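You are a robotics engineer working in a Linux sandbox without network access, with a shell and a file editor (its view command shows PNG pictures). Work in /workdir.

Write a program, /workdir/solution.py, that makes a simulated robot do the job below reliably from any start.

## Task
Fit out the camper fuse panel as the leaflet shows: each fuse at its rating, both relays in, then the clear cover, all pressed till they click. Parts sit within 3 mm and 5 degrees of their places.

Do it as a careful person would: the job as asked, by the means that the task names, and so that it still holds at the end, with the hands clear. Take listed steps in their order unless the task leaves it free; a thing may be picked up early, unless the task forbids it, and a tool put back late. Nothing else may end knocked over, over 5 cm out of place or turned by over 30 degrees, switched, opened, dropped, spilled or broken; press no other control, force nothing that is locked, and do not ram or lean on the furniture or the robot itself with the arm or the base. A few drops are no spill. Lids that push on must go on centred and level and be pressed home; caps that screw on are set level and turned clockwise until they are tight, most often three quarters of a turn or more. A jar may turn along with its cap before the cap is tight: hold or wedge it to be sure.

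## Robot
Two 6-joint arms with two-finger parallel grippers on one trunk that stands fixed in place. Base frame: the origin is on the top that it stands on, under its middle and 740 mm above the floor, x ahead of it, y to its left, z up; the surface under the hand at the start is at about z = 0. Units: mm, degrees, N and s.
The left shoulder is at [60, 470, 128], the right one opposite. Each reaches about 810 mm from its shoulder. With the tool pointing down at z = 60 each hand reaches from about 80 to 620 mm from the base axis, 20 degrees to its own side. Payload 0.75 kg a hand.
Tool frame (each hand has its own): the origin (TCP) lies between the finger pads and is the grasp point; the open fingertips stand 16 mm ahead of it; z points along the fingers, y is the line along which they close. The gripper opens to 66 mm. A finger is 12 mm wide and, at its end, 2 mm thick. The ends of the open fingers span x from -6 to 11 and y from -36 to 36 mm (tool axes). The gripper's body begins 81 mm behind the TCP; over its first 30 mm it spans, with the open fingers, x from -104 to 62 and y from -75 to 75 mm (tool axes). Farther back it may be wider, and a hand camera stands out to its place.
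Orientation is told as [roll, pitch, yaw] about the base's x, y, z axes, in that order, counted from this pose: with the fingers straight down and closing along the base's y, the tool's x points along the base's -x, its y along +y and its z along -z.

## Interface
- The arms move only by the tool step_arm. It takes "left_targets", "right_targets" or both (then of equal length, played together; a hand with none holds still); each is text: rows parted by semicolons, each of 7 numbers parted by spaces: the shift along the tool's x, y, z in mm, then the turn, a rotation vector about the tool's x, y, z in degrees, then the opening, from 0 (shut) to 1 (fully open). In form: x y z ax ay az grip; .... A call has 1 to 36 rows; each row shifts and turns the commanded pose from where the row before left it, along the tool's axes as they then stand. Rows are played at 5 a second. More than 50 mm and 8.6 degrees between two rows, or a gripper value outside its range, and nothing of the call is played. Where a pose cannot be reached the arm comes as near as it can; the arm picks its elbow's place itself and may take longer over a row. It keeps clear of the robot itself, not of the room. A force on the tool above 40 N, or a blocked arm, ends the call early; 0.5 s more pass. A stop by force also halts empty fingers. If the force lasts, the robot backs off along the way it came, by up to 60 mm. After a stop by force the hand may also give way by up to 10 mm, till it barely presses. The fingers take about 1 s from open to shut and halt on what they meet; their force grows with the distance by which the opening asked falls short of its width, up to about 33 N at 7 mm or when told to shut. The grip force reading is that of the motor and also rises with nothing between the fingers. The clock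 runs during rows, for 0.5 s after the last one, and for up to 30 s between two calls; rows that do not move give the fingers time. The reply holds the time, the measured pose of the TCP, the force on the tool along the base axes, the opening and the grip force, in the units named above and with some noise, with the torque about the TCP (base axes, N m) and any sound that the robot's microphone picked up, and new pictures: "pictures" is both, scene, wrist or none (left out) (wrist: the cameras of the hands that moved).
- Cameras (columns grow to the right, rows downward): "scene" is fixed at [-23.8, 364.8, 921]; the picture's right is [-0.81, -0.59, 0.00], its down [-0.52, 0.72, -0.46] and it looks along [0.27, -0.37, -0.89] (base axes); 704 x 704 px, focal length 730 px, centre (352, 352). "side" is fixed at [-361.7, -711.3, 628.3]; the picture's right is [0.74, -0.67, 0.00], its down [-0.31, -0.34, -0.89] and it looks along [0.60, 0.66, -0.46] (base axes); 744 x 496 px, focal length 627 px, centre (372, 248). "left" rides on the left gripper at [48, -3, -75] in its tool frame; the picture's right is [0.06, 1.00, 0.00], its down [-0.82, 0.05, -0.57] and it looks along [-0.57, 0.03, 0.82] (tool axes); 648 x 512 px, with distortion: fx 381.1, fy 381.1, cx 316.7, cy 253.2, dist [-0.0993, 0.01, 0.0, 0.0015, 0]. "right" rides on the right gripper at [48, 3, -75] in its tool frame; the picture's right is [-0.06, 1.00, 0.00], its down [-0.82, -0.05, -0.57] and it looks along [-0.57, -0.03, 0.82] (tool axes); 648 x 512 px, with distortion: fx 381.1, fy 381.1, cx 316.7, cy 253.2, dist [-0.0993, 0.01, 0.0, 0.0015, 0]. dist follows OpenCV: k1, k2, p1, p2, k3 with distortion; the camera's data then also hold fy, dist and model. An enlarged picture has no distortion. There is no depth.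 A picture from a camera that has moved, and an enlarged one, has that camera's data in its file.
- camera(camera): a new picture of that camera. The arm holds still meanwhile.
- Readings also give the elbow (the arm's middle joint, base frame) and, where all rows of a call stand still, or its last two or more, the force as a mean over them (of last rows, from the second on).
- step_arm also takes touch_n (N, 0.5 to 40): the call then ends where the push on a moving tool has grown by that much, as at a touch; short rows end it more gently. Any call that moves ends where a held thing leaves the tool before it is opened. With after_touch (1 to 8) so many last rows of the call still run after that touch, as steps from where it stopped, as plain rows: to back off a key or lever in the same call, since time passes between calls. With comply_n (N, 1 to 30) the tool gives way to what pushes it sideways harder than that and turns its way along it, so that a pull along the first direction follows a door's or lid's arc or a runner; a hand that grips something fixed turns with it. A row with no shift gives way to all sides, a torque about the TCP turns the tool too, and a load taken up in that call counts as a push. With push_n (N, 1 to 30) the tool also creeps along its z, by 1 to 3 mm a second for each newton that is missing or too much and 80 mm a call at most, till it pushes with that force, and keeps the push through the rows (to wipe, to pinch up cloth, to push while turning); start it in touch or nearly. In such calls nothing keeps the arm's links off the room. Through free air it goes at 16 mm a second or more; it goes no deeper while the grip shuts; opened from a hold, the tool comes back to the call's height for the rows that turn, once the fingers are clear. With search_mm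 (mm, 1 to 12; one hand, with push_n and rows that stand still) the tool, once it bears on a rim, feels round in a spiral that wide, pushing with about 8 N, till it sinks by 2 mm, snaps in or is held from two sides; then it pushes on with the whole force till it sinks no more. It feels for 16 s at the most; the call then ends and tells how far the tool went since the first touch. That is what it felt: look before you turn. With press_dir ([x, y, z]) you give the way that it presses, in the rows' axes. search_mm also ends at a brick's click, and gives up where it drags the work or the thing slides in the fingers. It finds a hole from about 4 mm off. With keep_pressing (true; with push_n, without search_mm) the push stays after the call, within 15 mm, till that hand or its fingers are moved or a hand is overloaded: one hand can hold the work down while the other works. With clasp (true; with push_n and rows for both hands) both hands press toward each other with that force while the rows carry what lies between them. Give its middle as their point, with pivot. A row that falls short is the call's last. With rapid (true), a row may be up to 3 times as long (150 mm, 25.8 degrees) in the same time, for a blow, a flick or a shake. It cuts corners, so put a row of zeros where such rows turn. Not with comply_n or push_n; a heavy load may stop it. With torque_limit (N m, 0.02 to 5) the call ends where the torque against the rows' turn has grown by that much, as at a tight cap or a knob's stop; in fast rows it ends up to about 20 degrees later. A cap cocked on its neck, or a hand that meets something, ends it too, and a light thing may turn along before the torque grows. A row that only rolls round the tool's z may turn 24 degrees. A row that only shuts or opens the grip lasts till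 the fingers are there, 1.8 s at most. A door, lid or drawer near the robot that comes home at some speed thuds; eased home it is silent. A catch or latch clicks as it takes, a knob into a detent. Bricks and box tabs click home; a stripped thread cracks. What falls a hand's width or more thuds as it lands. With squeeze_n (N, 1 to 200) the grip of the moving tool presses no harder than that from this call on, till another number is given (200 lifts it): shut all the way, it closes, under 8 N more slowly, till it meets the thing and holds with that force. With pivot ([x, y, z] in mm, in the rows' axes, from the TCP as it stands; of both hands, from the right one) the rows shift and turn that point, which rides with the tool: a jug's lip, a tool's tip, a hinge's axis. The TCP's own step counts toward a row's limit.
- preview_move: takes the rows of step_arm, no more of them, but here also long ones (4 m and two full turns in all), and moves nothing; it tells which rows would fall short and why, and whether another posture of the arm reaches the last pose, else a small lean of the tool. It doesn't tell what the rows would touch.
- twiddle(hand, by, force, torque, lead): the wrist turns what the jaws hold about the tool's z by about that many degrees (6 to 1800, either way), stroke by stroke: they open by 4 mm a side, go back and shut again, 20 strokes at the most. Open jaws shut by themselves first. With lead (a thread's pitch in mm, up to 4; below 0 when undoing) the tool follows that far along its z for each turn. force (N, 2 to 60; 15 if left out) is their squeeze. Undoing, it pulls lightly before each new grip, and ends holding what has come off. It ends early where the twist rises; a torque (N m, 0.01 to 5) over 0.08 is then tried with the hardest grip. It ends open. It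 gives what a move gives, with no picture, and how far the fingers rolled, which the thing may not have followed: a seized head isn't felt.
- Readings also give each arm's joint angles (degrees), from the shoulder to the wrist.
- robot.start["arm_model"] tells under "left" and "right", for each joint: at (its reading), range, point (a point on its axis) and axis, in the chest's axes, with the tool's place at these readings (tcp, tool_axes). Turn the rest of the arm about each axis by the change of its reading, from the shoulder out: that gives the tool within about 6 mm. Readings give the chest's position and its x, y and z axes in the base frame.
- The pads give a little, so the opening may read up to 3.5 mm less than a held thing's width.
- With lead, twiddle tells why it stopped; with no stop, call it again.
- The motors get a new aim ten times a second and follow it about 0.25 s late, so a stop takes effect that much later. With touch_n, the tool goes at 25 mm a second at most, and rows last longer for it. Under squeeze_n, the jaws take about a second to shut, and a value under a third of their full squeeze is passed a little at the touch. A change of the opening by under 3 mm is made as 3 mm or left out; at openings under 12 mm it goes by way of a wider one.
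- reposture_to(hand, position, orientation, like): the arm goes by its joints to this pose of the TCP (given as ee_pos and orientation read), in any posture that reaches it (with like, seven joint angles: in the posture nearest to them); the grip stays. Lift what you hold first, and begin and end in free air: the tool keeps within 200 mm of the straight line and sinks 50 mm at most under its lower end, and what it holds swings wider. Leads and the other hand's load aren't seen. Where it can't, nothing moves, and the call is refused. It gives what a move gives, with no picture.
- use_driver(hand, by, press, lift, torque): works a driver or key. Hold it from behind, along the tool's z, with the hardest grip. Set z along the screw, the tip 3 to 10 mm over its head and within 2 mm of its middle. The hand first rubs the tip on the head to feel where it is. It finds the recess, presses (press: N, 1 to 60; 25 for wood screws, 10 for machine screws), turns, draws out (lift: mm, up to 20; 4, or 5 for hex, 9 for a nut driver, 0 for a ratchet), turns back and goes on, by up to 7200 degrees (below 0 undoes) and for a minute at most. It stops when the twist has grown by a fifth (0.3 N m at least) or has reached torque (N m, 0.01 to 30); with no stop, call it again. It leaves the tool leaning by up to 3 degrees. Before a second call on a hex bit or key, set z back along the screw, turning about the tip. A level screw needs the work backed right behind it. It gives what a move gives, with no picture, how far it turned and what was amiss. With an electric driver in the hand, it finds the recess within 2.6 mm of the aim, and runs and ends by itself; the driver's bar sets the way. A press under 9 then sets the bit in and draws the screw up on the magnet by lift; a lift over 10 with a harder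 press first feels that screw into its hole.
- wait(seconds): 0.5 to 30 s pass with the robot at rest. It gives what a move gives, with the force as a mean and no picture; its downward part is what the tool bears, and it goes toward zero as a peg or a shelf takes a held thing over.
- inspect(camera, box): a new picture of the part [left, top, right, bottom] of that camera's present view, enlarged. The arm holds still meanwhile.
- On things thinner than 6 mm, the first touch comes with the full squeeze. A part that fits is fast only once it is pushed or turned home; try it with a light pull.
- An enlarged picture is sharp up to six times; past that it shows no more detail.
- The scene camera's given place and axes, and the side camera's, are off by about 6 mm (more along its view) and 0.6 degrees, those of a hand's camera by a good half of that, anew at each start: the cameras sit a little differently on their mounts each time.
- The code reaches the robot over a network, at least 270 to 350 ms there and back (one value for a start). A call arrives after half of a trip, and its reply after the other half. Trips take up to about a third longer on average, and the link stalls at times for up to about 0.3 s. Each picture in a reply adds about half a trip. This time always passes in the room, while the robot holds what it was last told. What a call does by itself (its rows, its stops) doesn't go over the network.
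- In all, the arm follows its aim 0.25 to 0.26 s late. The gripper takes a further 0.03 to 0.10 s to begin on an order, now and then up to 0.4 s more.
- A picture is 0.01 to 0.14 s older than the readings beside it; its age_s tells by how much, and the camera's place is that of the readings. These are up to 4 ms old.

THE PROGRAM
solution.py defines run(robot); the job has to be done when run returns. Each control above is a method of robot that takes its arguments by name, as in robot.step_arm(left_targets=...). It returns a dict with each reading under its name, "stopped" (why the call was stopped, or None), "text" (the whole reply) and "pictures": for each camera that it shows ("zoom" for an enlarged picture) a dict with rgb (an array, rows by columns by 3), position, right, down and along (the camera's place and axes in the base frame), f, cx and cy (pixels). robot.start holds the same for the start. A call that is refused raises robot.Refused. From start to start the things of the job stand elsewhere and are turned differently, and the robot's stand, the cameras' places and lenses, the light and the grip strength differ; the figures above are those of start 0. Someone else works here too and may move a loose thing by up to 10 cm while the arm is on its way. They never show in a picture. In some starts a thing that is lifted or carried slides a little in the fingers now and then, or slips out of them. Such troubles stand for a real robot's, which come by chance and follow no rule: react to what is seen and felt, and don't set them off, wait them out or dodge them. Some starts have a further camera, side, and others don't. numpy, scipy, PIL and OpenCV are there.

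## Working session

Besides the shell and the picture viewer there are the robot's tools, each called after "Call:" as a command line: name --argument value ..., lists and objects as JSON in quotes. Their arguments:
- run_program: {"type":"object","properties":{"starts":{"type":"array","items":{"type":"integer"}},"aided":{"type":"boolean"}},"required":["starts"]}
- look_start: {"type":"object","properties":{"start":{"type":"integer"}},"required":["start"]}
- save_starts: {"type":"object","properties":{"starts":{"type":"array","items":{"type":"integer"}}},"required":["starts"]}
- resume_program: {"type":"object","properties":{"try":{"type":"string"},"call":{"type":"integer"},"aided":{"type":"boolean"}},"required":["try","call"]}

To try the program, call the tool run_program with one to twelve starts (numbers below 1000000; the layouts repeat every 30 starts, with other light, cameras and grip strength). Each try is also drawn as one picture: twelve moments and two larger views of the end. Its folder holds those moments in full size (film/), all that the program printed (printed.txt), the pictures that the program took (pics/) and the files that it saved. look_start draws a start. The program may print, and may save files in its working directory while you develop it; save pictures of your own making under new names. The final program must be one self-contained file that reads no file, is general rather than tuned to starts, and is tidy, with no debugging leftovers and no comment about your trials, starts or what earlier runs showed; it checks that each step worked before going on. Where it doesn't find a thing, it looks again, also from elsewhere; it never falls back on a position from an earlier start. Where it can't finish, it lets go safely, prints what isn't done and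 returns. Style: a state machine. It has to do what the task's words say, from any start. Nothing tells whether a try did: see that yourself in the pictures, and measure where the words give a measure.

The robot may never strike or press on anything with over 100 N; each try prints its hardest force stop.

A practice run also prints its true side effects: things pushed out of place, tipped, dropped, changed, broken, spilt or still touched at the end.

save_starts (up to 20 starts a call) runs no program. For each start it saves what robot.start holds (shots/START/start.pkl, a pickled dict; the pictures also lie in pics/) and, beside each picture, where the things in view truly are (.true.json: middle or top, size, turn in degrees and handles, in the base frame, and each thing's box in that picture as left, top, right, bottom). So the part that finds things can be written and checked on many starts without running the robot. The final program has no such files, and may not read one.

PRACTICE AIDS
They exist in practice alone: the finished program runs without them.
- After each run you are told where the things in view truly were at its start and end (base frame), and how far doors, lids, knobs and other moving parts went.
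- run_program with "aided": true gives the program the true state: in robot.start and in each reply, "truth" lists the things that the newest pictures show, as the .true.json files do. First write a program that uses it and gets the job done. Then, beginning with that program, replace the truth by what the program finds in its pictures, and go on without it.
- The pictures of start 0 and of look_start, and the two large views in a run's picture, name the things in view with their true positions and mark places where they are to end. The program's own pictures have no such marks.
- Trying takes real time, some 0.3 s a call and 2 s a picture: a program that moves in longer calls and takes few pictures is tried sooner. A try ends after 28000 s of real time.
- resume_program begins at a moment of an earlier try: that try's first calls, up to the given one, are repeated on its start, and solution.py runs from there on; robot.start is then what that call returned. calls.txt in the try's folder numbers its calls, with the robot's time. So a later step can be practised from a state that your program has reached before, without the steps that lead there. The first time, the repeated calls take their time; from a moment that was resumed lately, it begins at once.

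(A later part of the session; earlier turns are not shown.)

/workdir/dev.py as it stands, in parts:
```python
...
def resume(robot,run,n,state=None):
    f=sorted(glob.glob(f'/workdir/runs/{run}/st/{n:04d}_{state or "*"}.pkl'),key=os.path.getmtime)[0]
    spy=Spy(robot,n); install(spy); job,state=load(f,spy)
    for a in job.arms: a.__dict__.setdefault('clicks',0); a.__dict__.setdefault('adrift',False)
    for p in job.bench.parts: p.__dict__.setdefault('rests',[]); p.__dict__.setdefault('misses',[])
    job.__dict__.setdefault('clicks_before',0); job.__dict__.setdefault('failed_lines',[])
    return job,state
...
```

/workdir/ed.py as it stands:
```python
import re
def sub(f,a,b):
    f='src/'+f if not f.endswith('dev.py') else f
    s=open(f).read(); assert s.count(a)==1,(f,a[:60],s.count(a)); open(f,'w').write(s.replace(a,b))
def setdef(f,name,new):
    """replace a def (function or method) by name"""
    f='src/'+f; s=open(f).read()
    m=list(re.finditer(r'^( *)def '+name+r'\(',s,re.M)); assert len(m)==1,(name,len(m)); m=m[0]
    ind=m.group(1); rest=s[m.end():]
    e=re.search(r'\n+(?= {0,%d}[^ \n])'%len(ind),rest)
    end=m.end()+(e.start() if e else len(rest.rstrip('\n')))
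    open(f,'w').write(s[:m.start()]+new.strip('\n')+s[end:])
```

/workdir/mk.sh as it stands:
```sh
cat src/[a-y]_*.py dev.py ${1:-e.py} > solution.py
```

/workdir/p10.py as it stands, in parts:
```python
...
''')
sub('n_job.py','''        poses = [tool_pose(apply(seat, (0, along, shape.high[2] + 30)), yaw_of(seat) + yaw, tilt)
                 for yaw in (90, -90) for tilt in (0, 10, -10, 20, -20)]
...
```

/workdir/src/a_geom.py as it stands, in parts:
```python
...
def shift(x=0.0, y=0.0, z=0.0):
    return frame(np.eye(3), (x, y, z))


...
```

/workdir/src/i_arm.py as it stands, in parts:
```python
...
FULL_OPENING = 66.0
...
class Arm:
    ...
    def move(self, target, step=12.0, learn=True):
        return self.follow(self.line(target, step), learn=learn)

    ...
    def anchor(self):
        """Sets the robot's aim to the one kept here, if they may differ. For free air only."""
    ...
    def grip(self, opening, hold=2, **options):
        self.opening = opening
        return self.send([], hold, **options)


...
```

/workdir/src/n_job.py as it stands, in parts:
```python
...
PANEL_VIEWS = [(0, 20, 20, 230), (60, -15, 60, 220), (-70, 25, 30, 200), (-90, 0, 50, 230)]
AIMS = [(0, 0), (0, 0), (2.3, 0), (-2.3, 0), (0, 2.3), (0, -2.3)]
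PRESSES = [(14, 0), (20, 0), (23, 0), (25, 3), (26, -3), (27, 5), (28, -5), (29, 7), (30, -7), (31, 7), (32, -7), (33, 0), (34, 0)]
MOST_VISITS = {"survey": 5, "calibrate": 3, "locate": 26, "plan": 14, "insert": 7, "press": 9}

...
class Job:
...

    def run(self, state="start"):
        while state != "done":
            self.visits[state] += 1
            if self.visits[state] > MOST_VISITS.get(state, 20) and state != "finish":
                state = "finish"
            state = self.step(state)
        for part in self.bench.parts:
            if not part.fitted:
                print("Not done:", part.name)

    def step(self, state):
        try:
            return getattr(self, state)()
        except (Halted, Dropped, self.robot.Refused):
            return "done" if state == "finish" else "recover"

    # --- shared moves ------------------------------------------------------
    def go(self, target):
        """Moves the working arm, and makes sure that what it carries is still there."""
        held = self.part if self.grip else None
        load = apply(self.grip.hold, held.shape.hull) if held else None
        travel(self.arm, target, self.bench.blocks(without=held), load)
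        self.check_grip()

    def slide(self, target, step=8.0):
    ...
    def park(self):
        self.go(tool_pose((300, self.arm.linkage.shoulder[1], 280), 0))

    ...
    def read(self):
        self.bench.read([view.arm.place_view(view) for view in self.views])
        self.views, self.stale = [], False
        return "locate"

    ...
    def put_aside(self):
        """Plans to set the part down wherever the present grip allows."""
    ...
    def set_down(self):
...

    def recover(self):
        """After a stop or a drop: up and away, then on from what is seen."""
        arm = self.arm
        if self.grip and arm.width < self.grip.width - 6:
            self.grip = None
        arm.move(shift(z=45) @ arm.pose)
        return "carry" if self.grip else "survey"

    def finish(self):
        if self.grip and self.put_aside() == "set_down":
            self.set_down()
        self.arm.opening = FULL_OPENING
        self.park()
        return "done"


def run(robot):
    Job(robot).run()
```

```bash
cd /workdir && cat > p11.py <<'E'
from ed import *
s=open('src/n_job.py').read()
a=s.index('    def run(self, state="start"):'); b=s.index('    # --- shared moves')
s=s[:a]+'''    def run(self, state="start"):
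        while state != "done":
            self.visits[state] += 1
            if self.visits[state] > MOST_VISITS.get(state, 20):
                state = "finish"
            state = self.step(state)
        for part in self.bench.parts:
            if not part.fitted:
                print("Not done:", part.name)

    def step(self, state):
        try:
            return getattr(self, state)()
        except (Halted, Dropped, self.robot.Refused, np.linalg.LinAlgError):
            return {"finish": "leave", "leave": "done"}.get(state, "recover")

'''+s[b:]
open('src/n_job.py','w').write(s)
setdef('n_job.py','recover','''
    def recover(self):
        """After a stop or a drop: up and away, then on from what is seen."""
        arm = self.arm
        arm.move(shift(z=45) @ arm.pose, learn=False)
        arm.anchor()
        if self.has_dropped():
            self.grip = None
        return "carry" if self.grip else "survey"
''')
setdef('n_job.py','check_grip','''
    def has_dropped(self):
        return self.grip is not None and self.arm.width < self.grip.width - 6

    def check_grip(self):
        if self.has_dropped():
            raise Dropped
''')
setdef('n_job.py','finish','''
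    def finish(self):
        """Sets down what may still be in the hand."""
        if self.grip and self.put_aside() == "set_down":
            self.set_down()
        return "leave"

    def leave(self):
        self.grip, self.arm.opening = None, FULL_OPENING
        self.park()
        return "done"
''')
sub('n_job.py','''MOST_VISITS = {"survey": 5, "calibrate": 3, "locate": 26, "plan": 14, "insert": 7, "press": 9}''','''# How often a state may be entered for one part before the job is given up.
MOST_VISITS = {"survey": 7, "calibrate": 3, "locate": 30, "plan": 18, "drag": 5, "insert": 7,
               "press": 9, "recover": 8}''')
sub('n_job.py','''PRESSES = [(14, 0), (20, 0), (23, 0), (25, 3), (26, -3), (27, 5), (28, -5), (29, 7), (30, -7), (31, 7), (32, -7), (33, 0), (34, 0)]''','''# Pushes on a part till it clicks: the force down, and the force that rocks it along the row.
PRESSES = [(14, 0), (20, 0), (23, 0), (25, 3), (26, -3), (27, 5), (28, -5), (29, 7), (30, -7),
           (31, 7), (32, -7), (33, 0), (34, 0)]''')
sub('n_job.py','''AIMS = [''','''# Where the pins are set down, from the socket's middle, try by try.
AIMS = [''')
E
python p11.py
cat > e1.py <<'E'
def run(robot):
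    k=int(os.environ.get('X',0))
    job,state=resume(robot,RUN,N,'plan')
    part=job.part; job.visits.clear(); job.visits['survey']=1
    while state not in('done','next_part'):
        job.visits[state]+=1
        if job.visits[state]>MOST_VISITS.get(state,20): break
        state=job.step(state)
E
(echo "RUN,N='040_start13',77"; cat e1.py) > e2.py; sh mk.sh e2.py
```

```text
(no output)
```

```bash
cd /workdir && ls && wc -l src/*.py && cat e2.py && cat mk.sh
```

```text
base.py
dev.py
dev_old.py
e.py
e1.py
e2.py
e_drop.py
ed.py
lib.py
m1.py
m2.py
m3.py
m4.py
m5.py
mk.sh
p1.py
p10.py
p11.py
p2.py
p3.py
p4.py
p5.py
p6.py
p7.py
p8.py
p9.py
pics
reg.pkl
reg.py
rel.pkl
runs
shots
show.py
sm.py
solution.py
src
src_bak1
src_bak2
src_bak3
src_bak4
src_bak5
start0
t1.py
t10.py
t11.py
t12.py
t13.py
t14.py
t15.py
t16.py
t17.py
t18.py
t19.py
t2.py
t20.py
t21.py
t22.py
t23.py
t24.py
t25.py
t26.py
t27.py
t28.py
t29.py
t3.py
t30.py
t31.py
t32.py
t33.py
t34.py
t35.py
t36.py
t37.py
t38.py
t39.py
t4.py
t40.py
t41.py
t42.py
t43.py
t44.py
t45.py
t46.py
t47.py
t48.py
t49.py
t4b.py
t5.py
t50.py
t51.py
t52.py
t53.py
t54.py
t55.py
t56.py
t57.py
t58.py
t59.py
t6.py
t60.py
t61.py
t62.py
t63.py
t64.py
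t65.py
t66.py
t67.py
t68.py
t69.py
t7.py
t70.py
t71.py
t72.py
t8.py
t9.py
v
    77 src/a_geom.py
   148 src/b_view.py
   134 src/c_panel.py
   212 src/d_shape.py
    67 src/e_colour.py
    42 src/f_parts.py
   313 src/g_find.py
    78 src/h_kin.py
   265 src/i_arm.py
    38 src/j_room.py
   153 src/k_bench.py
   218 src/l_plan.py
   128 src/m_moves.py
   428 src/n_job.py
  2301 total
RUN,N='040_start13',77
def run(robot):
    k=int(os.environ.get('X',0))
    job,state=resume(robot,RUN,N,'plan')
    part=job.part; job.visits.clear(); job.visits['survey']=1
    while state not in('done','next_part'):
        job.visits[state]+=1
        if job.visits[state]>MOST_VISITS.get(state,20): break
        state=job.step(state)
cat src/[a-y]_*.py dev.py ${1:-e.py} > solution.py
```

```bash
cd /workdir && cat src/n_job.py
```

```text
# ---------------------------------------------------------------------------
# The job, as a state machine: each state is a method that names the next one
# ---------------------------------------------------------------------------
# Overview poses: x, the distance out to the arm's side, and tilt.
SURVEY_POSES = {"left": [(325, 170, 12), (240, 170, 0), (200, 170, -20)],
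                "right": [(325, 420, 12), (240, 420, 0), (200, 420, -20),
                          (200, 130, -20), (240, 130, 0), (325, 130, 12)]}
# Views of the panel, as for the left arm: yaw, tilt, where along the panel, distance.
PANEL_VIEWS = [(0, 20, 20, 230), (60, -15, 60, 220), (-70, 25, 30, 200), (-90, 0, 50, 230)]
# Where the pins are set down, from the socket's middle, try by try.
AIMS = [(0, 0), (0, 0), (2.3, 0), (-2.3, 0), (0, 2.3), (0, -2.3)]
# Pushes on a part till it clicks: the force down, and the force that rocks it along the row.
PRESSES = [(14, 0), (20, 0), (23, 0), (25, 3), (26, -3), (27, 5), (28, -5), (29, 7), (30, -7),
           (31, 7), (32, -7), (33, 0), (34, 0)]
# How often a state may be entered for one part before the job is given up.
MOST_VISITS = {"survey": 7, "calibrate": 3, "locate": 30, "plan": 18, "drag": 5, "insert": 7,
               "press": 9, "recover": 8}


class Dropped(Exception):
    """The part is no longer in the hand."""


class Job:
    def __init__(self, robot):
        self.robot = robot
        self.arms = [Arm(robot, side) for side in ("left", "right")]
        self.bench = Bench(self.arms)
        self.arm = None
        self.part = self.bench.parts[0]
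        self.plan_made = self.grip = None
        self.views, self.failed_lines = [], []
        self.calibrated = self.stale = False
        self.clicks_before = 0
        self.visits = collections.Counter()

    def run(self, state="start"):
        while state != "done":
            self.visits[state] += 1
            if self.visits[state] > MOST_VISITS.get(state, 20):
                state = "finish"
            state = self.step(state)
        for part in self.bench.parts:
            if not part.fitted:
                print("Not done:", part.name)

    def step(self, state):
        try:
            return getattr(self, state)()
        except (Halted, Dropped, self.robot.Refused, np.linalg.LinAlgError):
            return {"finish": "leave", "leave": "done"}.get(state, "recover")

    # --- shared moves ------------------------------------------------------
    def go(self, target):
        """Moves the working arm, and makes sure that what it carries is still there."""
        held = self.part if self.grip else None
        load = apply(self.grip.hold, held.shape.hull) if held else None
        travel(self.arm, target, self.bench.blocks(without=held), load)
        self.check_grip()

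    def slide(self, target, step=8.0):
        if self.arm.move(target, step)["stopped"]:
            raise Halted
        self.check_grip()

    def withdraw(self, target):
        """Goes from a touch back into free air."""
        if self.arm.move(target, 6, learn=False)["stopped"]:
            raise Halted
        self.arm.anchor()
        self.arm.settle(target, 12)
        self.check_grip()

    def has_dropped(self):
        return self.grip is not None and self.arm.width < self.grip.width - 6

    def check_grip(self):
        if self.has_dropped():
            raise Dropped

    def park(self):
        self.go(tool_pose((300, self.arm.linkage.shoulder[1], 280), 0))

    def use(self, arm):
        if self.arm not in (None, arm):
            self.park()
        self.arm = arm

    def go_to_view(self, point, distance, yaws=range(0, 360, 30)):
        """Brings a hand's camera to look at a point, not along a line that has just failed."""
        def poses(arm):
            aims = [aimed(arm, point, distance + more, yaw, tilt)
                    for yaw in yaws for tilt in (0, 15, -15, 30) for more in (0, -25)]
            return [pose for pose in aims if all(angle_between(point - apply(pose, EYE), line) > 20
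                                                 for line in self.failed_lines[-2:])]
        found = nearest_pose(self.arms, self.arm, poses, self.bench.blocks(), 66, 12)
        if found:
            self.use(found[0])
            self.arm.opening = FULL_OPENING
            self.go(found[1])
        return found is not None

    def sight_panel(self, view, guess, reach):
        """Notes how this hand's camera sees the panel, and gives its pose; None if it doesn't."""
        track = None if guess is None else pick_out_panel(view, guess, reach)
        if track is not None:
            view.arm.sightings.append(sighting(view, track[0], track[2]))
        return track and track[0]

    def look_at(self, pose):
        """A close picture of the part, which is believed to have this pose."""
        shape = self.part.shape
        return self.arm.look() if shape is COVER else self.arm.look(shape.centre(pose), 35)

    def measure_hold(self):
        """Sees how the part sits between the fingers."""
        arm, part = self.arm, self.part
        view = self.look_at(arm.pose @ self.grip.hold)
        hold = find_held(view, part.colour, part.shape, self.grip.hold)
        if hold is not None:
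            self.grip = Grip(hold, self.grip.width, spare=9)
        return hold is not None

    def can_place(self, pose):
        planner = Planner(self.bench, self.arms, self.arm, self.part)
        return planner.strain(self.arm, self.grip, shift(z=4) @ pose, -SLACK) < np.inf

    def clicks(self):
        return sum(arm.clicks for arm in self.arms)

    def has_clicked(self):
        return self.clicks() > self.clicks_before

    def let_go(self):
        arm = self.arm
        arm.push(2)
        self.part.pose = arm.pose @ self.grip.hold
        deeper = max(0.0, PAD[2] - self.part.shape.centre(self.grip.hold)[2])
        opening, self.grip = self.grip.opening, None
        arm.grip(opening, 3)
        self.withdraw(arm.pose @ shift(z=-STAND_OFF - deeper))

    # --- states ------------------------------------------------------------
    def start(self):
        for self.arm in reversed(self.arms):
            self.slide(shift(x=-25, z=max(0, 270 - self.arm.pose[2, 3])) @ self.arm.pose, 25)
            if self.arm is not self.arms[0]:
                self.park()
        return "survey"

    def survey(self):
        """Takes pictures that together show the whole bench."""
        self.views = []
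        for arm in sorted(self.arms, key=lambda arm: arm is not self.arm):
            self.use(arm)
            arm.opening = FULL_OPENING
            outward = np.sign(arm.linkage.shoulder[1])
            sway = 25 * (self.visits["survey"] % 3 - 1)
            for x, y, tilt in SURVEY_POSES[arm.side]:
                self.go(tool_pose((x, outward * y + sway, 315), 0, tilt))
                self.views.append(arm.look())
        return "read" if self.calibrated else "calibrate"

    def calibrate(self):
        """Finds the panel, and learns from views of it what each arm's readings are off by."""
        bench = self.bench
        for arm in self.arms:
            own = [view for view in self.views if view.arm is arm]
            arm.bench_colour, arm.sightings = bench_colour(own), []
            arm.find_fingers(own)
        for view in self.views:
            view.arm.place_view(view)
        tracks = (self.sight_panel(view, panel_guess(view), 25) for view in reversed(self.views))
        seen = next((pose for pose in tracks if pose is not None), None)
        if seen is None:
            return "survey"
        bench.panel = calibrate(self.arms, flat(*seen[:2, 3], yaw_of(seen)))
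        bench.find_leaflet([view.arm.place_view(view) for view in self.views])
        for arm in sorted(self.arms, key=lambda arm: arm is not self.arm):
            self.use(arm)
            outward = np.sign(arm.linkage.shoulder[1])
            for yaw, tilt, along, distance in PANEL_VIEWS:
                poses = [aimed(arm, apply(bench.panel, (0, outward * (along + more), DECK_Z)),
                               distance, outward * yaw, tilt) for more in (0, 40, 80, 120)]
                poses = [pose for pose in poses if awkwardness(arm, pose) < np.inf
                         and bench.blocks().room_for(pose, hand_points(66)) > 25]
                if not poses:
                    continue
                self.go(poses[0])
                self.views.append(arm.look())
                if self.sight_panel(self.views[-1], bench.panel, 30 if arm.sightings else 50) is not None:
                    bench.panel = calibrate(self.arms, bench.panel)
        for arm in self.arms:
            arm.sightings = []
        for view in self.views:
            self.sight_panel(view.arm.place_view(view), bench.panel, 20)
        bench.panel = calibrate(self.arms, bench.panel)
        self.calibrated = all(len(arm.sightings) >= 2 for arm in self.arms)
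        return "read" if self.calibrated else "survey"

    def read(self):
        self.bench.read([view.arm.place_view(view) for view in self.views])
        self.views, self.stale = [], False
        return "locate"

    def locate(self):
        """Looks closely at the part that is next."""
        part, shape = self.part, self.part.shape
        if part.pose is None:
            return "survey"
        centre, quality = shape.centre(part.pose), 0.0
        if shape is COVER:
            if self.go_to_view(centre, 290, [yaw_of(part.pose) + turn for turn in
                                             (0, 180, 25, -25, 155, 205)]):
                view = self.bench.hide_pale(self.arm.look())
                pose, quality = find_cover(view, part.pose, self.bench.support)
        elif self.go_to_view(centre, 170):
            view = self.bench.hide_fitted(self.arm.look(centre, 48))
            pose, quality = find_part(view, part.colour, shape, centre, 28, self.bench.support)
        if quality > (0.55 if self.visits["survey"] < 2 else 0.45):
            part.pose, part.rough, self.failed_lines = pose, False, []
            in_socket = self.bench.in_socket(part, pose) and self.visits["press"] % 6 != 3
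            return "press" if in_socket else "plan"
        self.failed_lines.append(centre - apply(self.arm.pose, EYE))
        if len(self.failed_lines) % 2:  # glare may hide it from one side
            return "locate"
        if self.stale or not part.other_places:
            return "survey"
        part.pose, part.rough = shape.placed(np.eye(4), part.other_places.pop(0)), True
        return "locate"

    def plan(self):
        self.plan_made = Planner(self.bench, self.arms, self.arm, self.part).plan()
        if self.plan_made:
            return "pick"
        stuck = self.part.shape is not COVER and self.part.pose[2, 2] > 0.9
        return "survey" if stuck or not self.visits["survey"] else "drag"

    def drag(self):
        """Draws the part out of a tight spot, with the tips of the shut fingers on its top."""
        part, blocks = self.part, self.bench.blocks(without=self.part)
        top = np.r_[part.shape.centre(part.pose)[:2], apply(part.pose, part.shape.points)[:, 2].max()]
        tools = touching(top, range(0, 360, 30), (0, 15, -15, 30, -30))
        for way in Planner(self.bench, self.arms, self.arm, part).ways_out():
            clear = [tool for tool in tools if all(
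                blocks.room_for(shift(*(share * way)) @ tool, hand_points(0)) > 0 for share in (0.3, 0.6))]
            found = nearest_pose(self.arms, self.arm, lambda arm: [
                tool for tool in clear if awkwardness(arm, shift(*way) @ tool) < np.inf], blocks, 0, 0)
            if found:
                break
        else:
            return "survey"
        arm, tool = found
        self.use(arm)
        arm.opening, self.stale = 0, True
        self.go(shift(z=STAND_OFF) @ tool)
        descent = Descent(arm, tool, fingertip(tool))
        descent.touch(-1.5)
        arm.push(6, descent.point)
        arm.move(shift(*(way + (descent.height - 3) * UP)) @ tool, 4, learn=False)
        self.withdraw(shift(z=STAND_OFF) @ arm.pose)
        part.pose, part.other_places = shift(*way) @ part.pose, []
        return "locate"

    def pick(self):
        part, shape, grip = self.part, self.part.shape, self.plan_made.grip
        self.use(self.plan_made.arm)
        arm = self.arm
        arm.opening, self.stale = grip.opening, True
        part.misses.append((arm, grip.tool(part.pose)))
        self.go(grip.tool(part.pose) @ shift(z=-STAND_OFF))
        if shape is not COVER:
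            pose = find_again(self.look_at(part.pose), part.colour, shape, part.pose)
        elif self.bench.in_socket(part, part.pose):
            pose = part.pose
        else:
            pose = find_again(self.bench.hide_pale(arm.look()), part.colour, shape, part.pose)
        if pose is None:
            return "locate"
        expected, part.pose = part.pose, pose
        if not alike(pose, expected, 12, 8):
            return "plan"
        tool = grip.tool(pose)
        self.slide(tool @ shift(z=-22))
        arm.settle(tool @ shift(z=-22), 2.5)
        self.slide(tool, 4)
        if alike(arm.pose, tool, 7.5, 10) and arm.settle(tool) < 4:
            hold = inv(arm.pose) @ pose
            arm.grip(0, 6, squeeze_n=28 if shape is COVER else 200)
            if abs(arm.width - grip.width + 1) < 4:
                self.grip = Grip(centred(shape, hold), grip.width, spare=9)
                if self.measure_hold():
                    part.misses.pop()
                    self.withdraw(shift(z=STAND_OFF) @ arm.pose)
                    return "carry"
        self.grip = None
        arm.grip(grip.opening, 3)
        self.slide(arm.pose @ shift(z=-STAND_OFF))
        return "locate"

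    def carry(self):
        """Brings the part over its place, and sees whether it has slid on the way."""
        plan = self.plan_made
        self.measure_hold()
        if self.can_place(plan.target):
            self.go(shift(z=30) @ self.grip.tool(plan.target))
            self.measure_hold()
        if not self.can_place(plan.target):
            return "put_aside"
        return "insert" if plan.final else "set_down"

    def put_aside(self):
        """Plans to set the part down wherever the present grip allows."""
        self.part.pose = self.arm.pose @ self.grip.hold
        planner = Planner(self.bench, self.arms, self.arm, self.part)
        self.plan_made = planner.by_station([(0.0, self.arm, self.grip)], Plan(), 2 * TOPPLE)
        if self.plan_made is None:
            return "insert"
        self.go(shift(z=30) @ self.grip.tool(self.plan_made.target))
        self.measure_hold()
        return "set_down"

    def set_down(self):
        part, rest = self.part, self.plan_made.target
        foot = apply(inv(rest), part.shape.centre(rest) * [1, 1, 0])
        descent = Descent(self.arm, self.grip.tool(rest), apply(self.grip.hold, foot))
        descent.touch()
        self.arm.push(7)
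        self.let_go()
        part.pose, part.other_places = rest, []
        return "locate"

    def insert(self):
        """Feels the part into its socket, far enough for it to stand by itself."""
        arm, part, shape = self.arm, self.part, self.part.shape
        view = arm.look().without(arm.pose @ self.grip.hold, shape.all_points)
        track = track_panel(view, self.bench.panel, 5, (1, 1, 1, 3, 3, 3))
        seat = self.bench.seat_for(part, arm.pose @ self.grip.hold, track and track[0])
        self.clicks_before = self.clicks()
        first_hold = self.grip.hold
        for _ in AIMS:
            entry = seat @ shift(*AIMS[self.visits["aim"] % len(AIMS)], shape.travel)
            self.visits["aim"] += 1
            tip = apply(self.grip.hold, (0, 0, -shape.pin_length))
            descent = Descent(arm, self.grip.tool(entry), tip)
            descent.touch(1.5)
            arm.seek(3, 10)
            self.check_grip()
            if shape is not COVER:  # down on the panel, its edges are seen too poorly
                self.measure_hold()
            error = twist(inv(seat) @ arm.pose @ self.grip.hold)
            print("     SEEK", error, "tip", apply(arm.pose @ self.grip.hold, (0, 0, -shape.pin_length)) - seat[:3, 3])
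            if self.has_clicked() or self.bench.in_socket(part, arm.pose @ self.grip.hold):
                self.let_go()
                return "press"
            self.withdraw(shift(z=24) @ descent.target)
            if shape is COVER:
                self.measure_hold()
            if not (self.can_place(seat) and alike(self.grip.hold, first_hold, 7, 45)):
                break
        return "put_aside"

    def press(self):
        """Presses the part home with the tips of the shut fingers."""
        part, shape = self.part, self.part.shape
        seat = self.bench.panel @ part.seat
        along = (0, 70, -70)[(self.visits["press"] - 1) % 3] if shape is COVER else 0
        poses = touching(apply(seat, (0, along, shape.high[2] + 30)),
                         (yaw_of(seat) + 90, yaw_of(seat) - 90), (0, 10, -10, 20, -20))
        found = nearest_pose(self.arms, self.arm, lambda arm: poses, self.bench.blocks(without=part), 0, 0)
        if found is None:
            return "finish"
        arm, above = found
        self.use(arm)
        arm.opening = 0
        self.go(above)
        arm.grip(0, 2)
        proud = np.clip(part.pose[2, 3] - seat[2, 3], 1, shape.travel)
        descent = Descent(arm, shift(z=proud - 30) @ above, fingertip(above))
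        descent.touch()
        middle = descent.offset
        for force, sway in PRESSES:
            clicked = self.has_clicked()
            aside = 3 * (middle - descent.offset) * [1, 1, 0] + seat[:3, 1] * sway * (not clicked)
            stopped = arm.push(22 if clicked else force, descent.point, aside)["stopped"]
            if stopped or clicked or descent.height + proud < -4:
                break
        height, clicked = descent.height + proud, self.has_clicked()
        print("     PRESS height", height, "clicks", self.clicks() - self.clicks_before)
        arm.push(0)
        self.withdraw(above)
        if abs(height) < (2 if clicked else 0.8):
            part.pose, part.fitted = seat, True
            return "next_part"
        if height < -4:
            return "survey"
        part.pose = shift(z=height) @ seat
        return "press" if self.visits["press"] % 3 else "plan" if shape is COVER else "locate"

    def next_part(self):
        self.visits.clear()
        self.part = next((part for part in self.bench.parts if not part.fitted), None)
        return "locate" if self.part else "finish"

    def recover(self):
        """After a stop or a drop: up and away, then on from what is seen."""
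        arm = self.arm
        arm.move(shift(z=45) @ arm.pose, learn=False)
        arm.anchor()
        if self.has_dropped():
            self.grip = None
        return "carry" if self.grip else "survey"

    def finish(self):
        """Sets down what may still be in the hand."""
        if self.grip and self.put_aside() == "set_down":
            self.set_down()
        return "leave"

    def leave(self):
        self.grip, self.arm.opening = None, FULL_OPENING
        self.park()
        return "done"


def run(robot):
    Job(robot).run()
```

Call:
resume_program --try "040_start13" --call 77 --aided true

```text
start 13: the program ran to its end; ended at 1069 s after 494 calls; force stops 0; side effects: none; picture: runs/044_start13/film.png
truly, at the start (base frame, mm): blue blade fuse middle [317.0, 240.0, 24.0], turned -98.0 degrees; yellow blade fuse middle [312.0, 200.0, 24.0], turned -98.0 degrees; orange blade fuse middle [301.0, 121.0, 24.0], turned -98.0 degrees; green blade fuse middle [296.0, 81.0, 24.0], turned -98.0 degrees; red blade fuse middle [291.0, 41.0, 24.0], turned -98.0 degrees; cube relay middle [141.0, -96.0, 14.0], turned -89.0 degrees; cube relay middle [256.0, -237.0, 14.0], turned -28.0 degrees; clear fuse cover middle [492.0, -367.0, 20.0], turned -19.0 degrees; purple blade fuse middle [307.0, 160.0, 24.0], turned -98.0 degrees; fuse holder middle [304.0, 140.0, 10.0], turned -98.0 degrees; relay holder middle [275.0, -125.0, 10.0], turned -90.0 degrees; leaflet middle [602.0, 63.0, 133.0], turned -99.0 degrees
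truly, at the end (base frame, mm): blue blade fuse middle [317.0, 240.0, 24.0], turned -98.0 degrees; yellow blade fuse middle [312.0, 200.0, 24.0], turned -98.0 degrees; orange blade fuse middle [301.0, 121.0, 24.0], turned -98.0 degrees; green blade fuse middle [387.0, 155.0, 4.0], turned -88.0 degrees; red blade fuse middle [290.0, 41.0, 24.0], turned -98.0 degrees; cube relay middle [141.0, -96.0, 14.0], turned -89.0 degrees; cube relay middle [256.0, -237.0, 14.0], turned -28.0 degrees; clear fuse cover middle [492.0, -367.0, 20.0], turned -19.0 degrees; purple blade fuse middle [306.0, 160.0, 24.0], turned -98.0 degrees; fuse holder middle [304.0, 140.0, 10.0], turned -98.0 degrees; leaflet middle [602.0, 63.0, 133.0], turned -99.0 degrees; relay holder middle [275.0, -125.0, 10.0], turned -90.0 degrees; padlock middle [690.0, 470.0, 8.0], turned -50.0 degrees; safety goggles middle [670.0, -550.0, 37.0], turned -76.0 degrees
```

```bash
cd /workdir && ls runs/044_start13; grep -v '^ *call\|^$' runs/044_start13/log.txt | cut -c1-170 | head -120
```

```text
calls.txt
film
film.png
log.txt
pics
printed.txt
solution.py
st
[77] t=0 plan 30 A fuse right
[77] t=0 drag 30 A fuse right
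     SHORT [ -5.     0.43 -11.42] [-0.13  1.96 -0.93] F [-0.7 -1.1 -5.9]
     touch 13 [ 0.35  1.26 -1.43] F [5.7 9.4 9.3] rot [ 1.38 -0.69  0.18]
       f6 [ 0.35  1.16 -1.43] [2.7 4.7 7.9] lead [-0.01  0.52  0.79 -0.22 -0.1   0.23] rot [ 1.38 -0.69  0.18]
[95] t=214 locate 30 A fuse right
     find_part v97 q=0.00 [303.9   -9.96  26.22] up [0. 0. 1.] moved [ 5.11 17.89 21.77]
[97] t=215 locate 30 A fuse right
     find_part v99 q=0.00 [319.96 -57.19  20.55] up [0. 0. 1.] moved [ 21.17 -29.34  16.1 ]
[99] t=220 survey 30 A fuse right
[118] t=257 read 30 A fuse left
     leaflet [ -9.   597.81  64.9 ] holders [array([171., 295., 140.]), array([   0. ,  267.5, -125. ])] [('green', array([325.,  30.]), 0), ('red', array([288.,  40.]), 
[118] t=257 locate 30 A fuse left
     find_part v120 q=0.55 [335.21  40.34   4.45] up [-0. -1. -0.] moved [ 10.21  10.34 -25.55]
[120] t=270 plan 30 A fuse left
[120] t=270 drag 30 A fuse left
     touch 10 [ 0.44 -0.39 -1.01] F [ 4.5 -7.6 14.1] rot [-0.98 -0.37 -0.04]
       f6 [ 0.48 -0.38 -1.01] [ 3.3 -4.   2.7] lead [ 0.16 -0.35  0.79  0.17 -0.22  0.07] rot [-0.93 -0.45 -0.03]
[134] t=296 locate 30 A fuse left
     find_part v136 q=0.00 [286.97 -34.02 -15.53] up [0. 0. 1.] moved [-27.54   2.92 -19.98]
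[136] t=299 locate 30 A fuse left
     find_part v138 q=0.00 [295.24 -16.48 -17.42] up [0. 0. 1.] moved [-19.26  20.46 -21.87]
[138] t=304 survey 30 A fuse left
[157] t=338 read 30 A fuse right
     leaflet [ -9.   597.81  64.9 ] holders [array([171., 295., 140.]), array([   0. ,  267.5, -125. ])] [('green', array([322.,  40.]), 1), ('red', array([282.,  42.]), 
[157] t=338 locate 30 A fuse right
     find_part v159 q=0.61 [333.77  32.81   4.45] up [-0. -1. -0.] moved [ 11.27  -7.19 -25.55]
[159] t=350 plan 30 A fuse right
[159] t=350 drag 30 A fuse right
     touch 10 [ 0.75  1.27 -1.35] F [ 4.1  9.2 11.7] rot [ 1.03 -0.48 -0.03]
       f6 [ 0.65  1.17 -1.25] [5.3 8.  4.4] lead [ 0.12 -0.24  0.89 -0.11  0.43  0.18] rot [ 1.03 -0.48 -0.03]
[173] t=375 locate 30 A fuse right
     find_part v175 q=0.61 [314.9  -40.39   4.45] up [ 0. -1.  0.] moved [ 1.83  4.08 -0.  ]
[175] t=377 plan 30 A fuse right
     plan right 0 > 0 open 43 cost 4.3 ('station', array([174.65,  89.27,   4.45]), array([ 0., -1.,  0.])) cpu 0.5
[175] t=377 pick 30 A fuse right
     find_again v178 q=0.64 fill=0.69 [-0.    0.08 -0.   -0.14 -0.63 -0.9 ]
     settle [-0.13  0.24  0.74] [-0.13  0.24  0.74] F [1.7 2.8 4.2]
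     grip 27.9 23.9
     find_held v182 q=0.73 w=27.9 [-6.46 -0.35  0.96 -0.11 -1.3   0.37]
[183] t=398 carry 30 A fuse right
     find_held v184 q=0.92 w=27.9 [ 2.4   0.18 -0.62  0.04  1.05  0.25]
     find_held v186 q=0.83 w=27.9 [-0.1   0.31 -0.12 -0.05 -0.57 -0.18]
[186] t=404 set_down 30 A fuse right
     touch 6 [-0.67 -0.84  0.46] F [ 3.7 16.1  2.3] rot [ 0.12 -0.1   0.39]
       f7 [-0.63 -1.69  0.79] [-2.1 -6.7 -0.7] lead [-0.18 -0.78  1.03  0.26 -0.3   0.1 ] rot [-0.06  0.04  0.39]
       f2 [-0.87 -3.53  0.92] [ -3.1 -10.8  -0.6] lead [-0.1  -0.58  1.26  0.33 -0.61 -0.05] rot [-0.56  0.13  0.28]
[196] t=419 locate 30 A fuse right
     find_part v198 q=0.73 [178.86  76.94   4.45] up [ 0. -1. -0.] moved [-1.14 -3.06  0.  ]
[198] t=421 plan 30 A fuse right
     plan left 0 > 0 open 43 cost 4.6 ('station', array([180.  , 130.7 ,   4.45]), array([ 0., -1.,  0.])) cpu 0.5
[198] t=421 pick 30 A fuse right
     find_again v202 q=0.75 fill=0.74 [ 0.   -0.21 -0.   -0.33 -1.02  0.13]
     settle [0.35 0.5  0.25] [0.35 0.5  0.25] F [ 1.7 -1.4  4.8]
     grip 27.9 24.1
     find_held v206 q=0.86 w=27.9 [ 2.39 -0.24 -0.25  0.11  0.06  0.61]
[207] t=453 carry 30 A fuse left
     find_held v208 q=0.87 w=27.9 [-0.62  0.13  0.18  0.01  0.13 -0.13]
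     find_held v212 q=0.71 w=27.9 [ 2.97 -0.14  1.93  0.12  0.82 -0.08]
[212] t=476 set_down 30 A fuse left
     touch 8 [ 0.07 -0.13  0.43] F [ 1.6 -4.1 13.4] rot [-1.48 -0.68  0.5 ]
       f7 [ 0.12 -0.26  0.43] [-0.9 -0.3  1.5] lead [0.3  0.14 0.26 0.1  0.12 0.45] rot [-1.58 -0.57  0.5 ]
       f2 [ 0.12 -0.26  0.43] [-1.   2.3  1.3] lead [0.36 0.17 0.28 0.27 0.05 0.29] rot [-1.58 -0.57  0.5 ]
[224] t=494 locate 30 A fuse left
     find_part v226 q=0.72 [180.77 120.19   4.45] up [ 0. -1. -0.] moved [0.77 0.19 0.  ]
[226] t=496 plan 30 A fuse left
     plan left -35 > 55 open 43 cost 2.7 final cpu 0.0
[226] t=496 pick 30 A fuse left
     find_again v229 q=0.63 fill=0.72 [-0.   -0.78  0.    0.74 -0.96  0.29]
     settle [ 1.75 -0.7  -0.94] [ 0.26 -0.69 -0.24] F [  3.3 -12.1  -3.3]
     grip 27.9 23.7
     find_held v236 q=0.81 w=27.9 [-1.14  0.01  1.28 -0.54  2.57 -0.74]
[237] t=522 carry 30 A fuse left
     find_held v238 q=0.87 w=27.9 [-1.27 -0.16 -1.03  0.07 -0.8   0.13]
[238] t=522 put_aside 30 A fuse left
     find_held v240 q=0.87 w=27.9 [ 0.72  0.23  0.89 -0.13  0.43 -0.05]
[240] t=524 set_down 30 A fuse left
     touch 6 [ 0.35 -0.09 -0.64] F [ 0.7 -4.5  2.8] rot [-0.93 -0.1  -0.15]
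       f7 [ 0.41 -0.52 -1.27] [ 0.4 -3.5  9.6] lead [ 0.22  0.56  0.63  0.51 -0.35  0.24] rot [-1.02 -0.18 -0.3 ]
       f2 [ 0.51 -0.62 -1.17] [-1.2  5.6  1.3] lead [ 0.27 -0.11  0.23  0.35 -0.2   0.05] rot [-1.02 -0.27 -0.16]
[250] t=539 locate 30 A fuse left
     find_part v252 q=0.71 [180.06 120.04   4.45] up [-0. -1.  0.] moved [0.06 0.04 0.  ]
[252] t=542 plan 30 A fuse left
     plan left -35 > 55 open 43 cost 2.7 final cpu 0.0
[252] t=542 pick 30 A fuse left
     find_again v254 q=0.59 fill=0.72 [-0.   -0.36  0.    0.36 -1.1   0.54]
     SHORT [ 1.46 -0.58 -2.62] [ 0.85 -0.06  0.65] F [  2.5 -10.3  -3.5]
     settle [1.02 0.31 0.63] [ 0.43  0.31 -0.57] F [-3.  11.8  1. ]
     grip 27.9 24.3
     find_held v260 q=0.80 w=27.9 [-0.43  0.03  0.63 -0.54  3.07 -0.85]
[261] t=559 carry 30 A fuse left
     find_held v262 q=0.82 w=27.9 [-1.89 -0.07 -0.63  0.13 -1.26  0.2 ]
[262] t=559 put_aside 30 A fuse left
     find_held v264 q=0.88 w=27.9 [ 0.94  0.06  0.1  -0.18  0.62 -0.06]
[264] t=562 set_down 30 A fuse left
     touch 7 [ 0.02 -0.29 -1.44] F [ 1.6 -9.2 10. ] rot [-1.02 -0.12  0.05]
       f7 [ 0.02 -0.19 -1.44] [-0.4  1.1  2.8] lead [ 0.13 -0.04  0.55  0.43 -0.51  0.05] rot [-1.02 -0.12  0.05]
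       f2 [ 0.02 -0.09 -1.44] [ 1.6 -4.1  3.3] lead [ 0.14 -0.11  0.5   0.36 -0.15  0.05] rot [-1.02 -0.12  0.05]
[275] t=578 locate 30 A fuse left
     find_part v277 q=0.69 [179.62 120.21   4.45] up [-0. -1.  0.] moved [-0.38  0.21  0.  ]
[277] t=581 plan 30 A fuse left
     plan left -35 > 55 open 43 cost 2.7 final cpu 0.0
[277] t=581 pick 30 A fuse left
     find_again v279 q=0.62 fill=0.72 [-0.   -0.31  0.    0.57 -0.9   0.57]
     SHORT [ 0.13 -0.68 -2.74] [ 0.04 -0.09 -0.64] F [  3.5 -12.6  -3.8]
     settle [ 0.54  0.27 -0.85] [-0.26  0.27  0.36] F [-0.9  3.6 -4.3]
     grip 27.9 23.9
     find_held v285 q=0.88 w=27.9 [ 0.51 -0.05 -1.81 -0.1   0.57 -0.03]
[286] t=597 carry 30 A fuse left
     find_held v287 q=0.93 w=27.9 [-4.8   0.16  0.53 -0.1   0.41 -0.41]
[287] t=597 put_aside 30 A fuse left
     find_held v289 q=0.90 w=27.9 [-3.68 -0.25 -0.77 -0.41  1.08 -0.35]
[289] t=600 set_down 30 A fuse left
     touch 9 [-0.02  0.1   0.29] F [  2.6 -11.4   0.7] rot [-1.94 -0.39 -0.05]
       f7 [-0.12  0.03  0.24] [ 2.4 -6.1  2.6] lead [ 0.1  -0.4   0.55  0.34 -0.19  0.07] rot [-2.14 -0.4  -0.05]
       f2 [-0.08  0.23  0.25] [ 0.6 -3.6 -0.2] lead [ 0.01 -0.35  0.32  0.38 -0.11  0.03] rot [-2.14 -0.49 -0.09]
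[302] t=619 locate 30 A fuse left
     find_part v304 q=0.69 [179.65 120.2    4.45] up [-0. -1.  0.] moved [-0.35  0.2   0.  ]
[304] t=622 plan 30 A fuse left
     plan left -35 > 55 open 43 cost 2.7 final cpu 0.0
```

View /workdir/runs/044_start13/film.png

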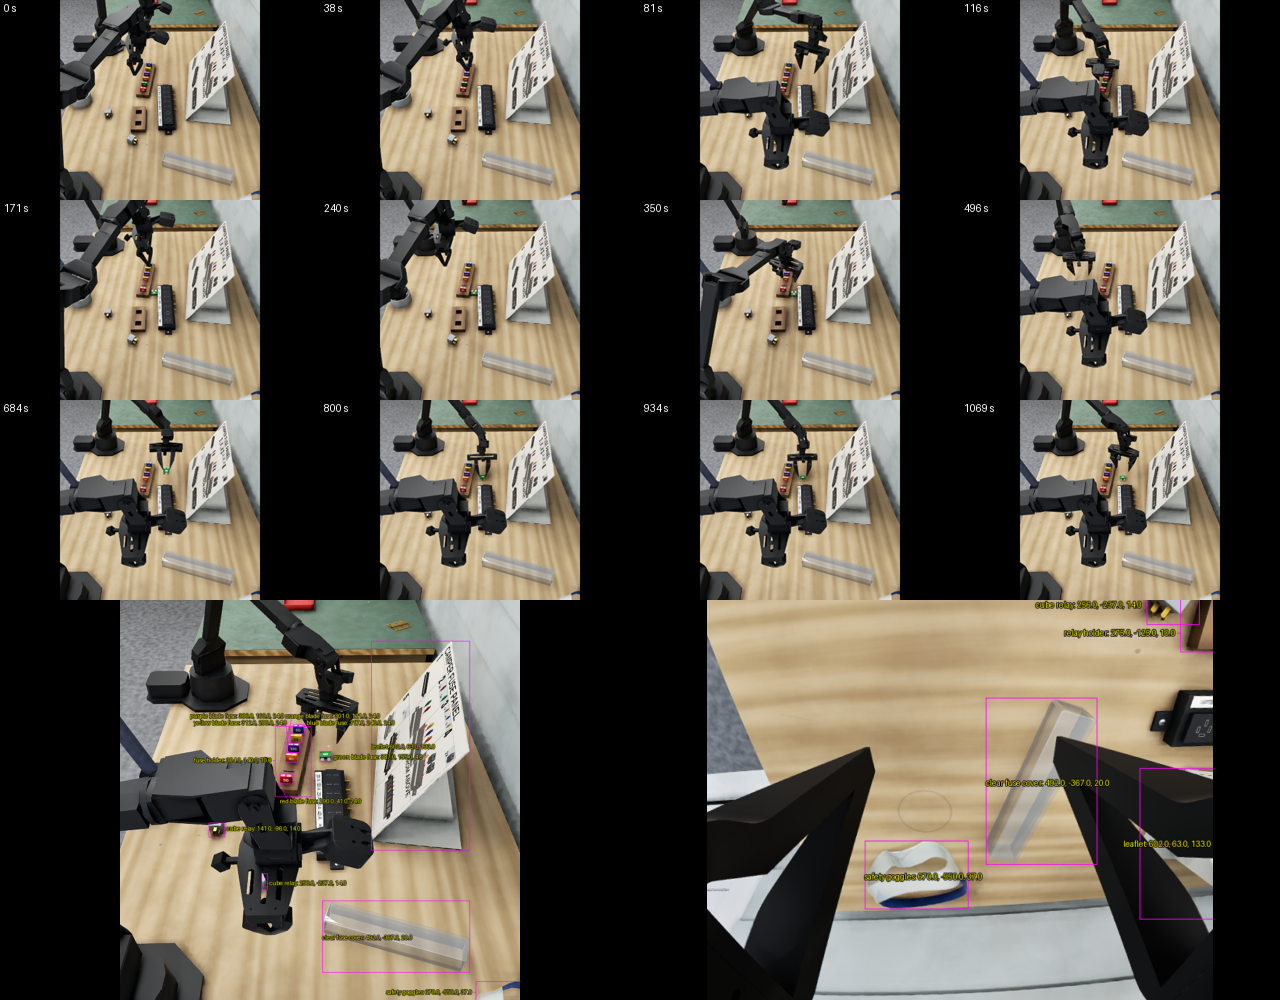

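```bash
cd /workdir && grep -v '^ *call\|^$' runs/044_start13/log.txt | cut -c1-170 | sed -n '120,330p' | grep -v 'find_held\|  f[0-9]\|grip 2\|settle\|touch' 
```

```text
     plan left -35 > 55 open 43 cost 2.7 final cpu 0.0
[304] t=622 pick 30 A fuse left
     find_again v306 q=0.57 fill=0.72 [-0.   -0.27  0.    0.73 -1.25  0.75]
[314] t=639 carry 30 A fuse left
[315] t=639 put_aside 30 A fuse left
[317] t=642 set_down 30 A fuse left
[327] t=657 locate 30 A fuse left
     find_part v329 q=0.70 [178.24 120.62   4.45] up [-0. -1.  0.] moved [-1.76  0.62  0.  ]
[329] t=660 plan 30 A fuse left
     plan left -35 > 55 open 43 cost 2.7 final cpu 0.0
[329] t=660 pick 30 A fuse left
     find_again v331 q=0.62 fill=0.71 [-0.   -0.49  0.    0.51 -0.97  0.69]
[337] t=675 carry 30 A fuse left
[341] t=686 put_aside 30 A fuse left
[345] t=706 set_down 30 A fuse left
[357] t=724 locate 30 A fuse left
     find_part v359 q=0.70 [380.42 156.1    4.45] up [-0. -1.  0.] moved [ 0.42 -3.9   0.  ]
[359] t=726 plan 30 A fuse left
     plan left -35 > 55 open 43 cost 2.7 final cpu 0.0
[359] t=726 pick 30 A fuse left
     find_again v361 q=0.61 fill=0.66 [ 0.    0.21  0.   -0.24 -0.94  1.27]
[366] t=741 carry 30 A fuse left
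[367] t=741 put_aside 30 A fuse left
[369] t=744 set_down 30 A fuse left
[381] t=761 locate 30 A fuse left
     find_part v383 q=0.84 [378.48 161.05   4.45] up [ 0. -1.  0.] moved [-1.52  1.05 -0.  ]
[383] t=767 plan 30 A fuse left
     plan left -35 > 55 open 43 cost 2.7 final cpu 0.0
[383] t=767 pick 30 A fuse left
     find_again v385 q=0.61 fill=0.66 [ 0.   -0.06  0.    0.31 -0.95  0.78]
[391] t=785 carry 30 A fuse left
[392] t=785 put_aside 30 A fuse left
[394] t=788 set_down 30 A fuse left
[408] t=808 locate 30 A fuse left
     find_part v410 q=0.73 [379.71 159.57   4.45] up [-0. -1.  0.] moved [-0.29 -0.43  0.  ]
[410] t=811 plan 30 A fuse left
     plan left -35 > 55 open 43 cost 2.7 final cpu 0.0
[410] t=811 pick 30 A fuse left
     find_again v412 q=0.61 fill=0.68 [ 0.    0.09 -0.    0.21 -0.77  0.86]
     SHORT [-0.87  1.91 -1.51] [ 0.84 -0.    1.61] F [ 2.2  0.6 -5.1]
[420] t=830 carry 30 A fuse left
[421] t=830 put_aside 30 A fuse left
[423] t=834 set_down 30 A fuse left
[435] t=851 locate 30 A fuse left
     find_part v437 q=0.73 [379.93 159.06   4.45] up [-0. -1.  0.] moved [-0.07 -0.94  0.  ]
[437] t=854 plan 30 A fuse left
     plan left -35 > 55 open 43 cost 2.7 final cpu 0.0
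[437] t=854 pick 30 A fuse left
     find_again v439 q=0.60 fill=0.66 [ 0.    0.    0.    0.14 -0.82  1.31]
[447] t=874 carry 30 A fuse left
[448] t=874 put_aside 30 A fuse left
[450] t=876 set_down 30 A fuse left
[463] t=895 locate 30 A fuse left
     find_part v465 q=0.72 [379.81 159.3    4.45] up [-0. -1.  0.] moved [-0.19 -0.7   0.  ]
[465] t=898 plan 30 A fuse left
     plan left -35 > 55 open 43 cost 2.7 final cpu 0.0
[465] t=898 pick 30 A fuse left
     find_again v467 q=0.60 fill=0.66 [ 0.   -0.01  0.    0.23 -0.67  1.37]
[474] t=916 carry 30 A fuse left
[475] t=916 put_aside 30 A fuse left
[477] t=920 set_down 30 A fuse left
[488] t=937 locate 30 A fuse left
     find_part v490 q=0.72 [380.27 159.31   4.45] up [-0. -1.  0.] moved [ 0.27 -0.69  0.  ]
[490] t=940 plan 30 A fuse left
     plan left -35 > 55 open 43 cost 2.7 final cpu 0.0
[490] t=940 pick 30 A fuse left
     find_again v492 q=0.60 fill=0.67 [-0.   -0.03  0.    0.23 -0.76  1.  ]
[500] t=959 carry 30 A fuse left
[501] t=959 put_aside 30 A fuse left
[503] t=963 set_down 30 A fuse left
[516] t=981 locate 30 A fuse left
     find_part v518 q=0.72 [379.77 158.99   4.45] up [-0. -1.  0.] moved [-0.23 -1.01  0.  ]
[518] t=985 plan 30 A fuse left
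     plan left -35 > 55 open 43 cost 2.7 final cpu 0.0
[518] t=985 pick 30 A fuse left
     find_again v520 q=0.60 fill=0.67 [ 0.    0.08  0.    0.45 -0.64  1.06]
[525] t=1000 carry 30 A fuse left
[526] t=1000 put_aside 30 A fuse left
[528] t=1003 set_down 30 A fuse left
[541] t=1022 locate 30 A fuse left
     find_part v543 q=0.73 [379.8  160.23   4.45] up [-0. -1.  0.] moved [-0.2   0.23  0.  ]
[543] t=1025 plan 30 A fuse left
     plan left -35 > 55 open 43 cost 2.7 final cpu 0.0
[543] t=1025 pick 30 A fuse left
     find_again v545 q=0.66 fill=0.65 [-0.    0.02  0.    0.25 -0.85  1.25]
[552] t=1043 carry 30 A fuse left
[553] t=1043 put_aside 30 A fuse left
[555] t=1046 set_down 30 A fuse left
[569] t=1066 locate 30 A fuse left
     find_part v571 q=0.73 [380.18 160.81   4.45] up [-0. -1.  0.] moved [0.18 0.81 0.  ]
```

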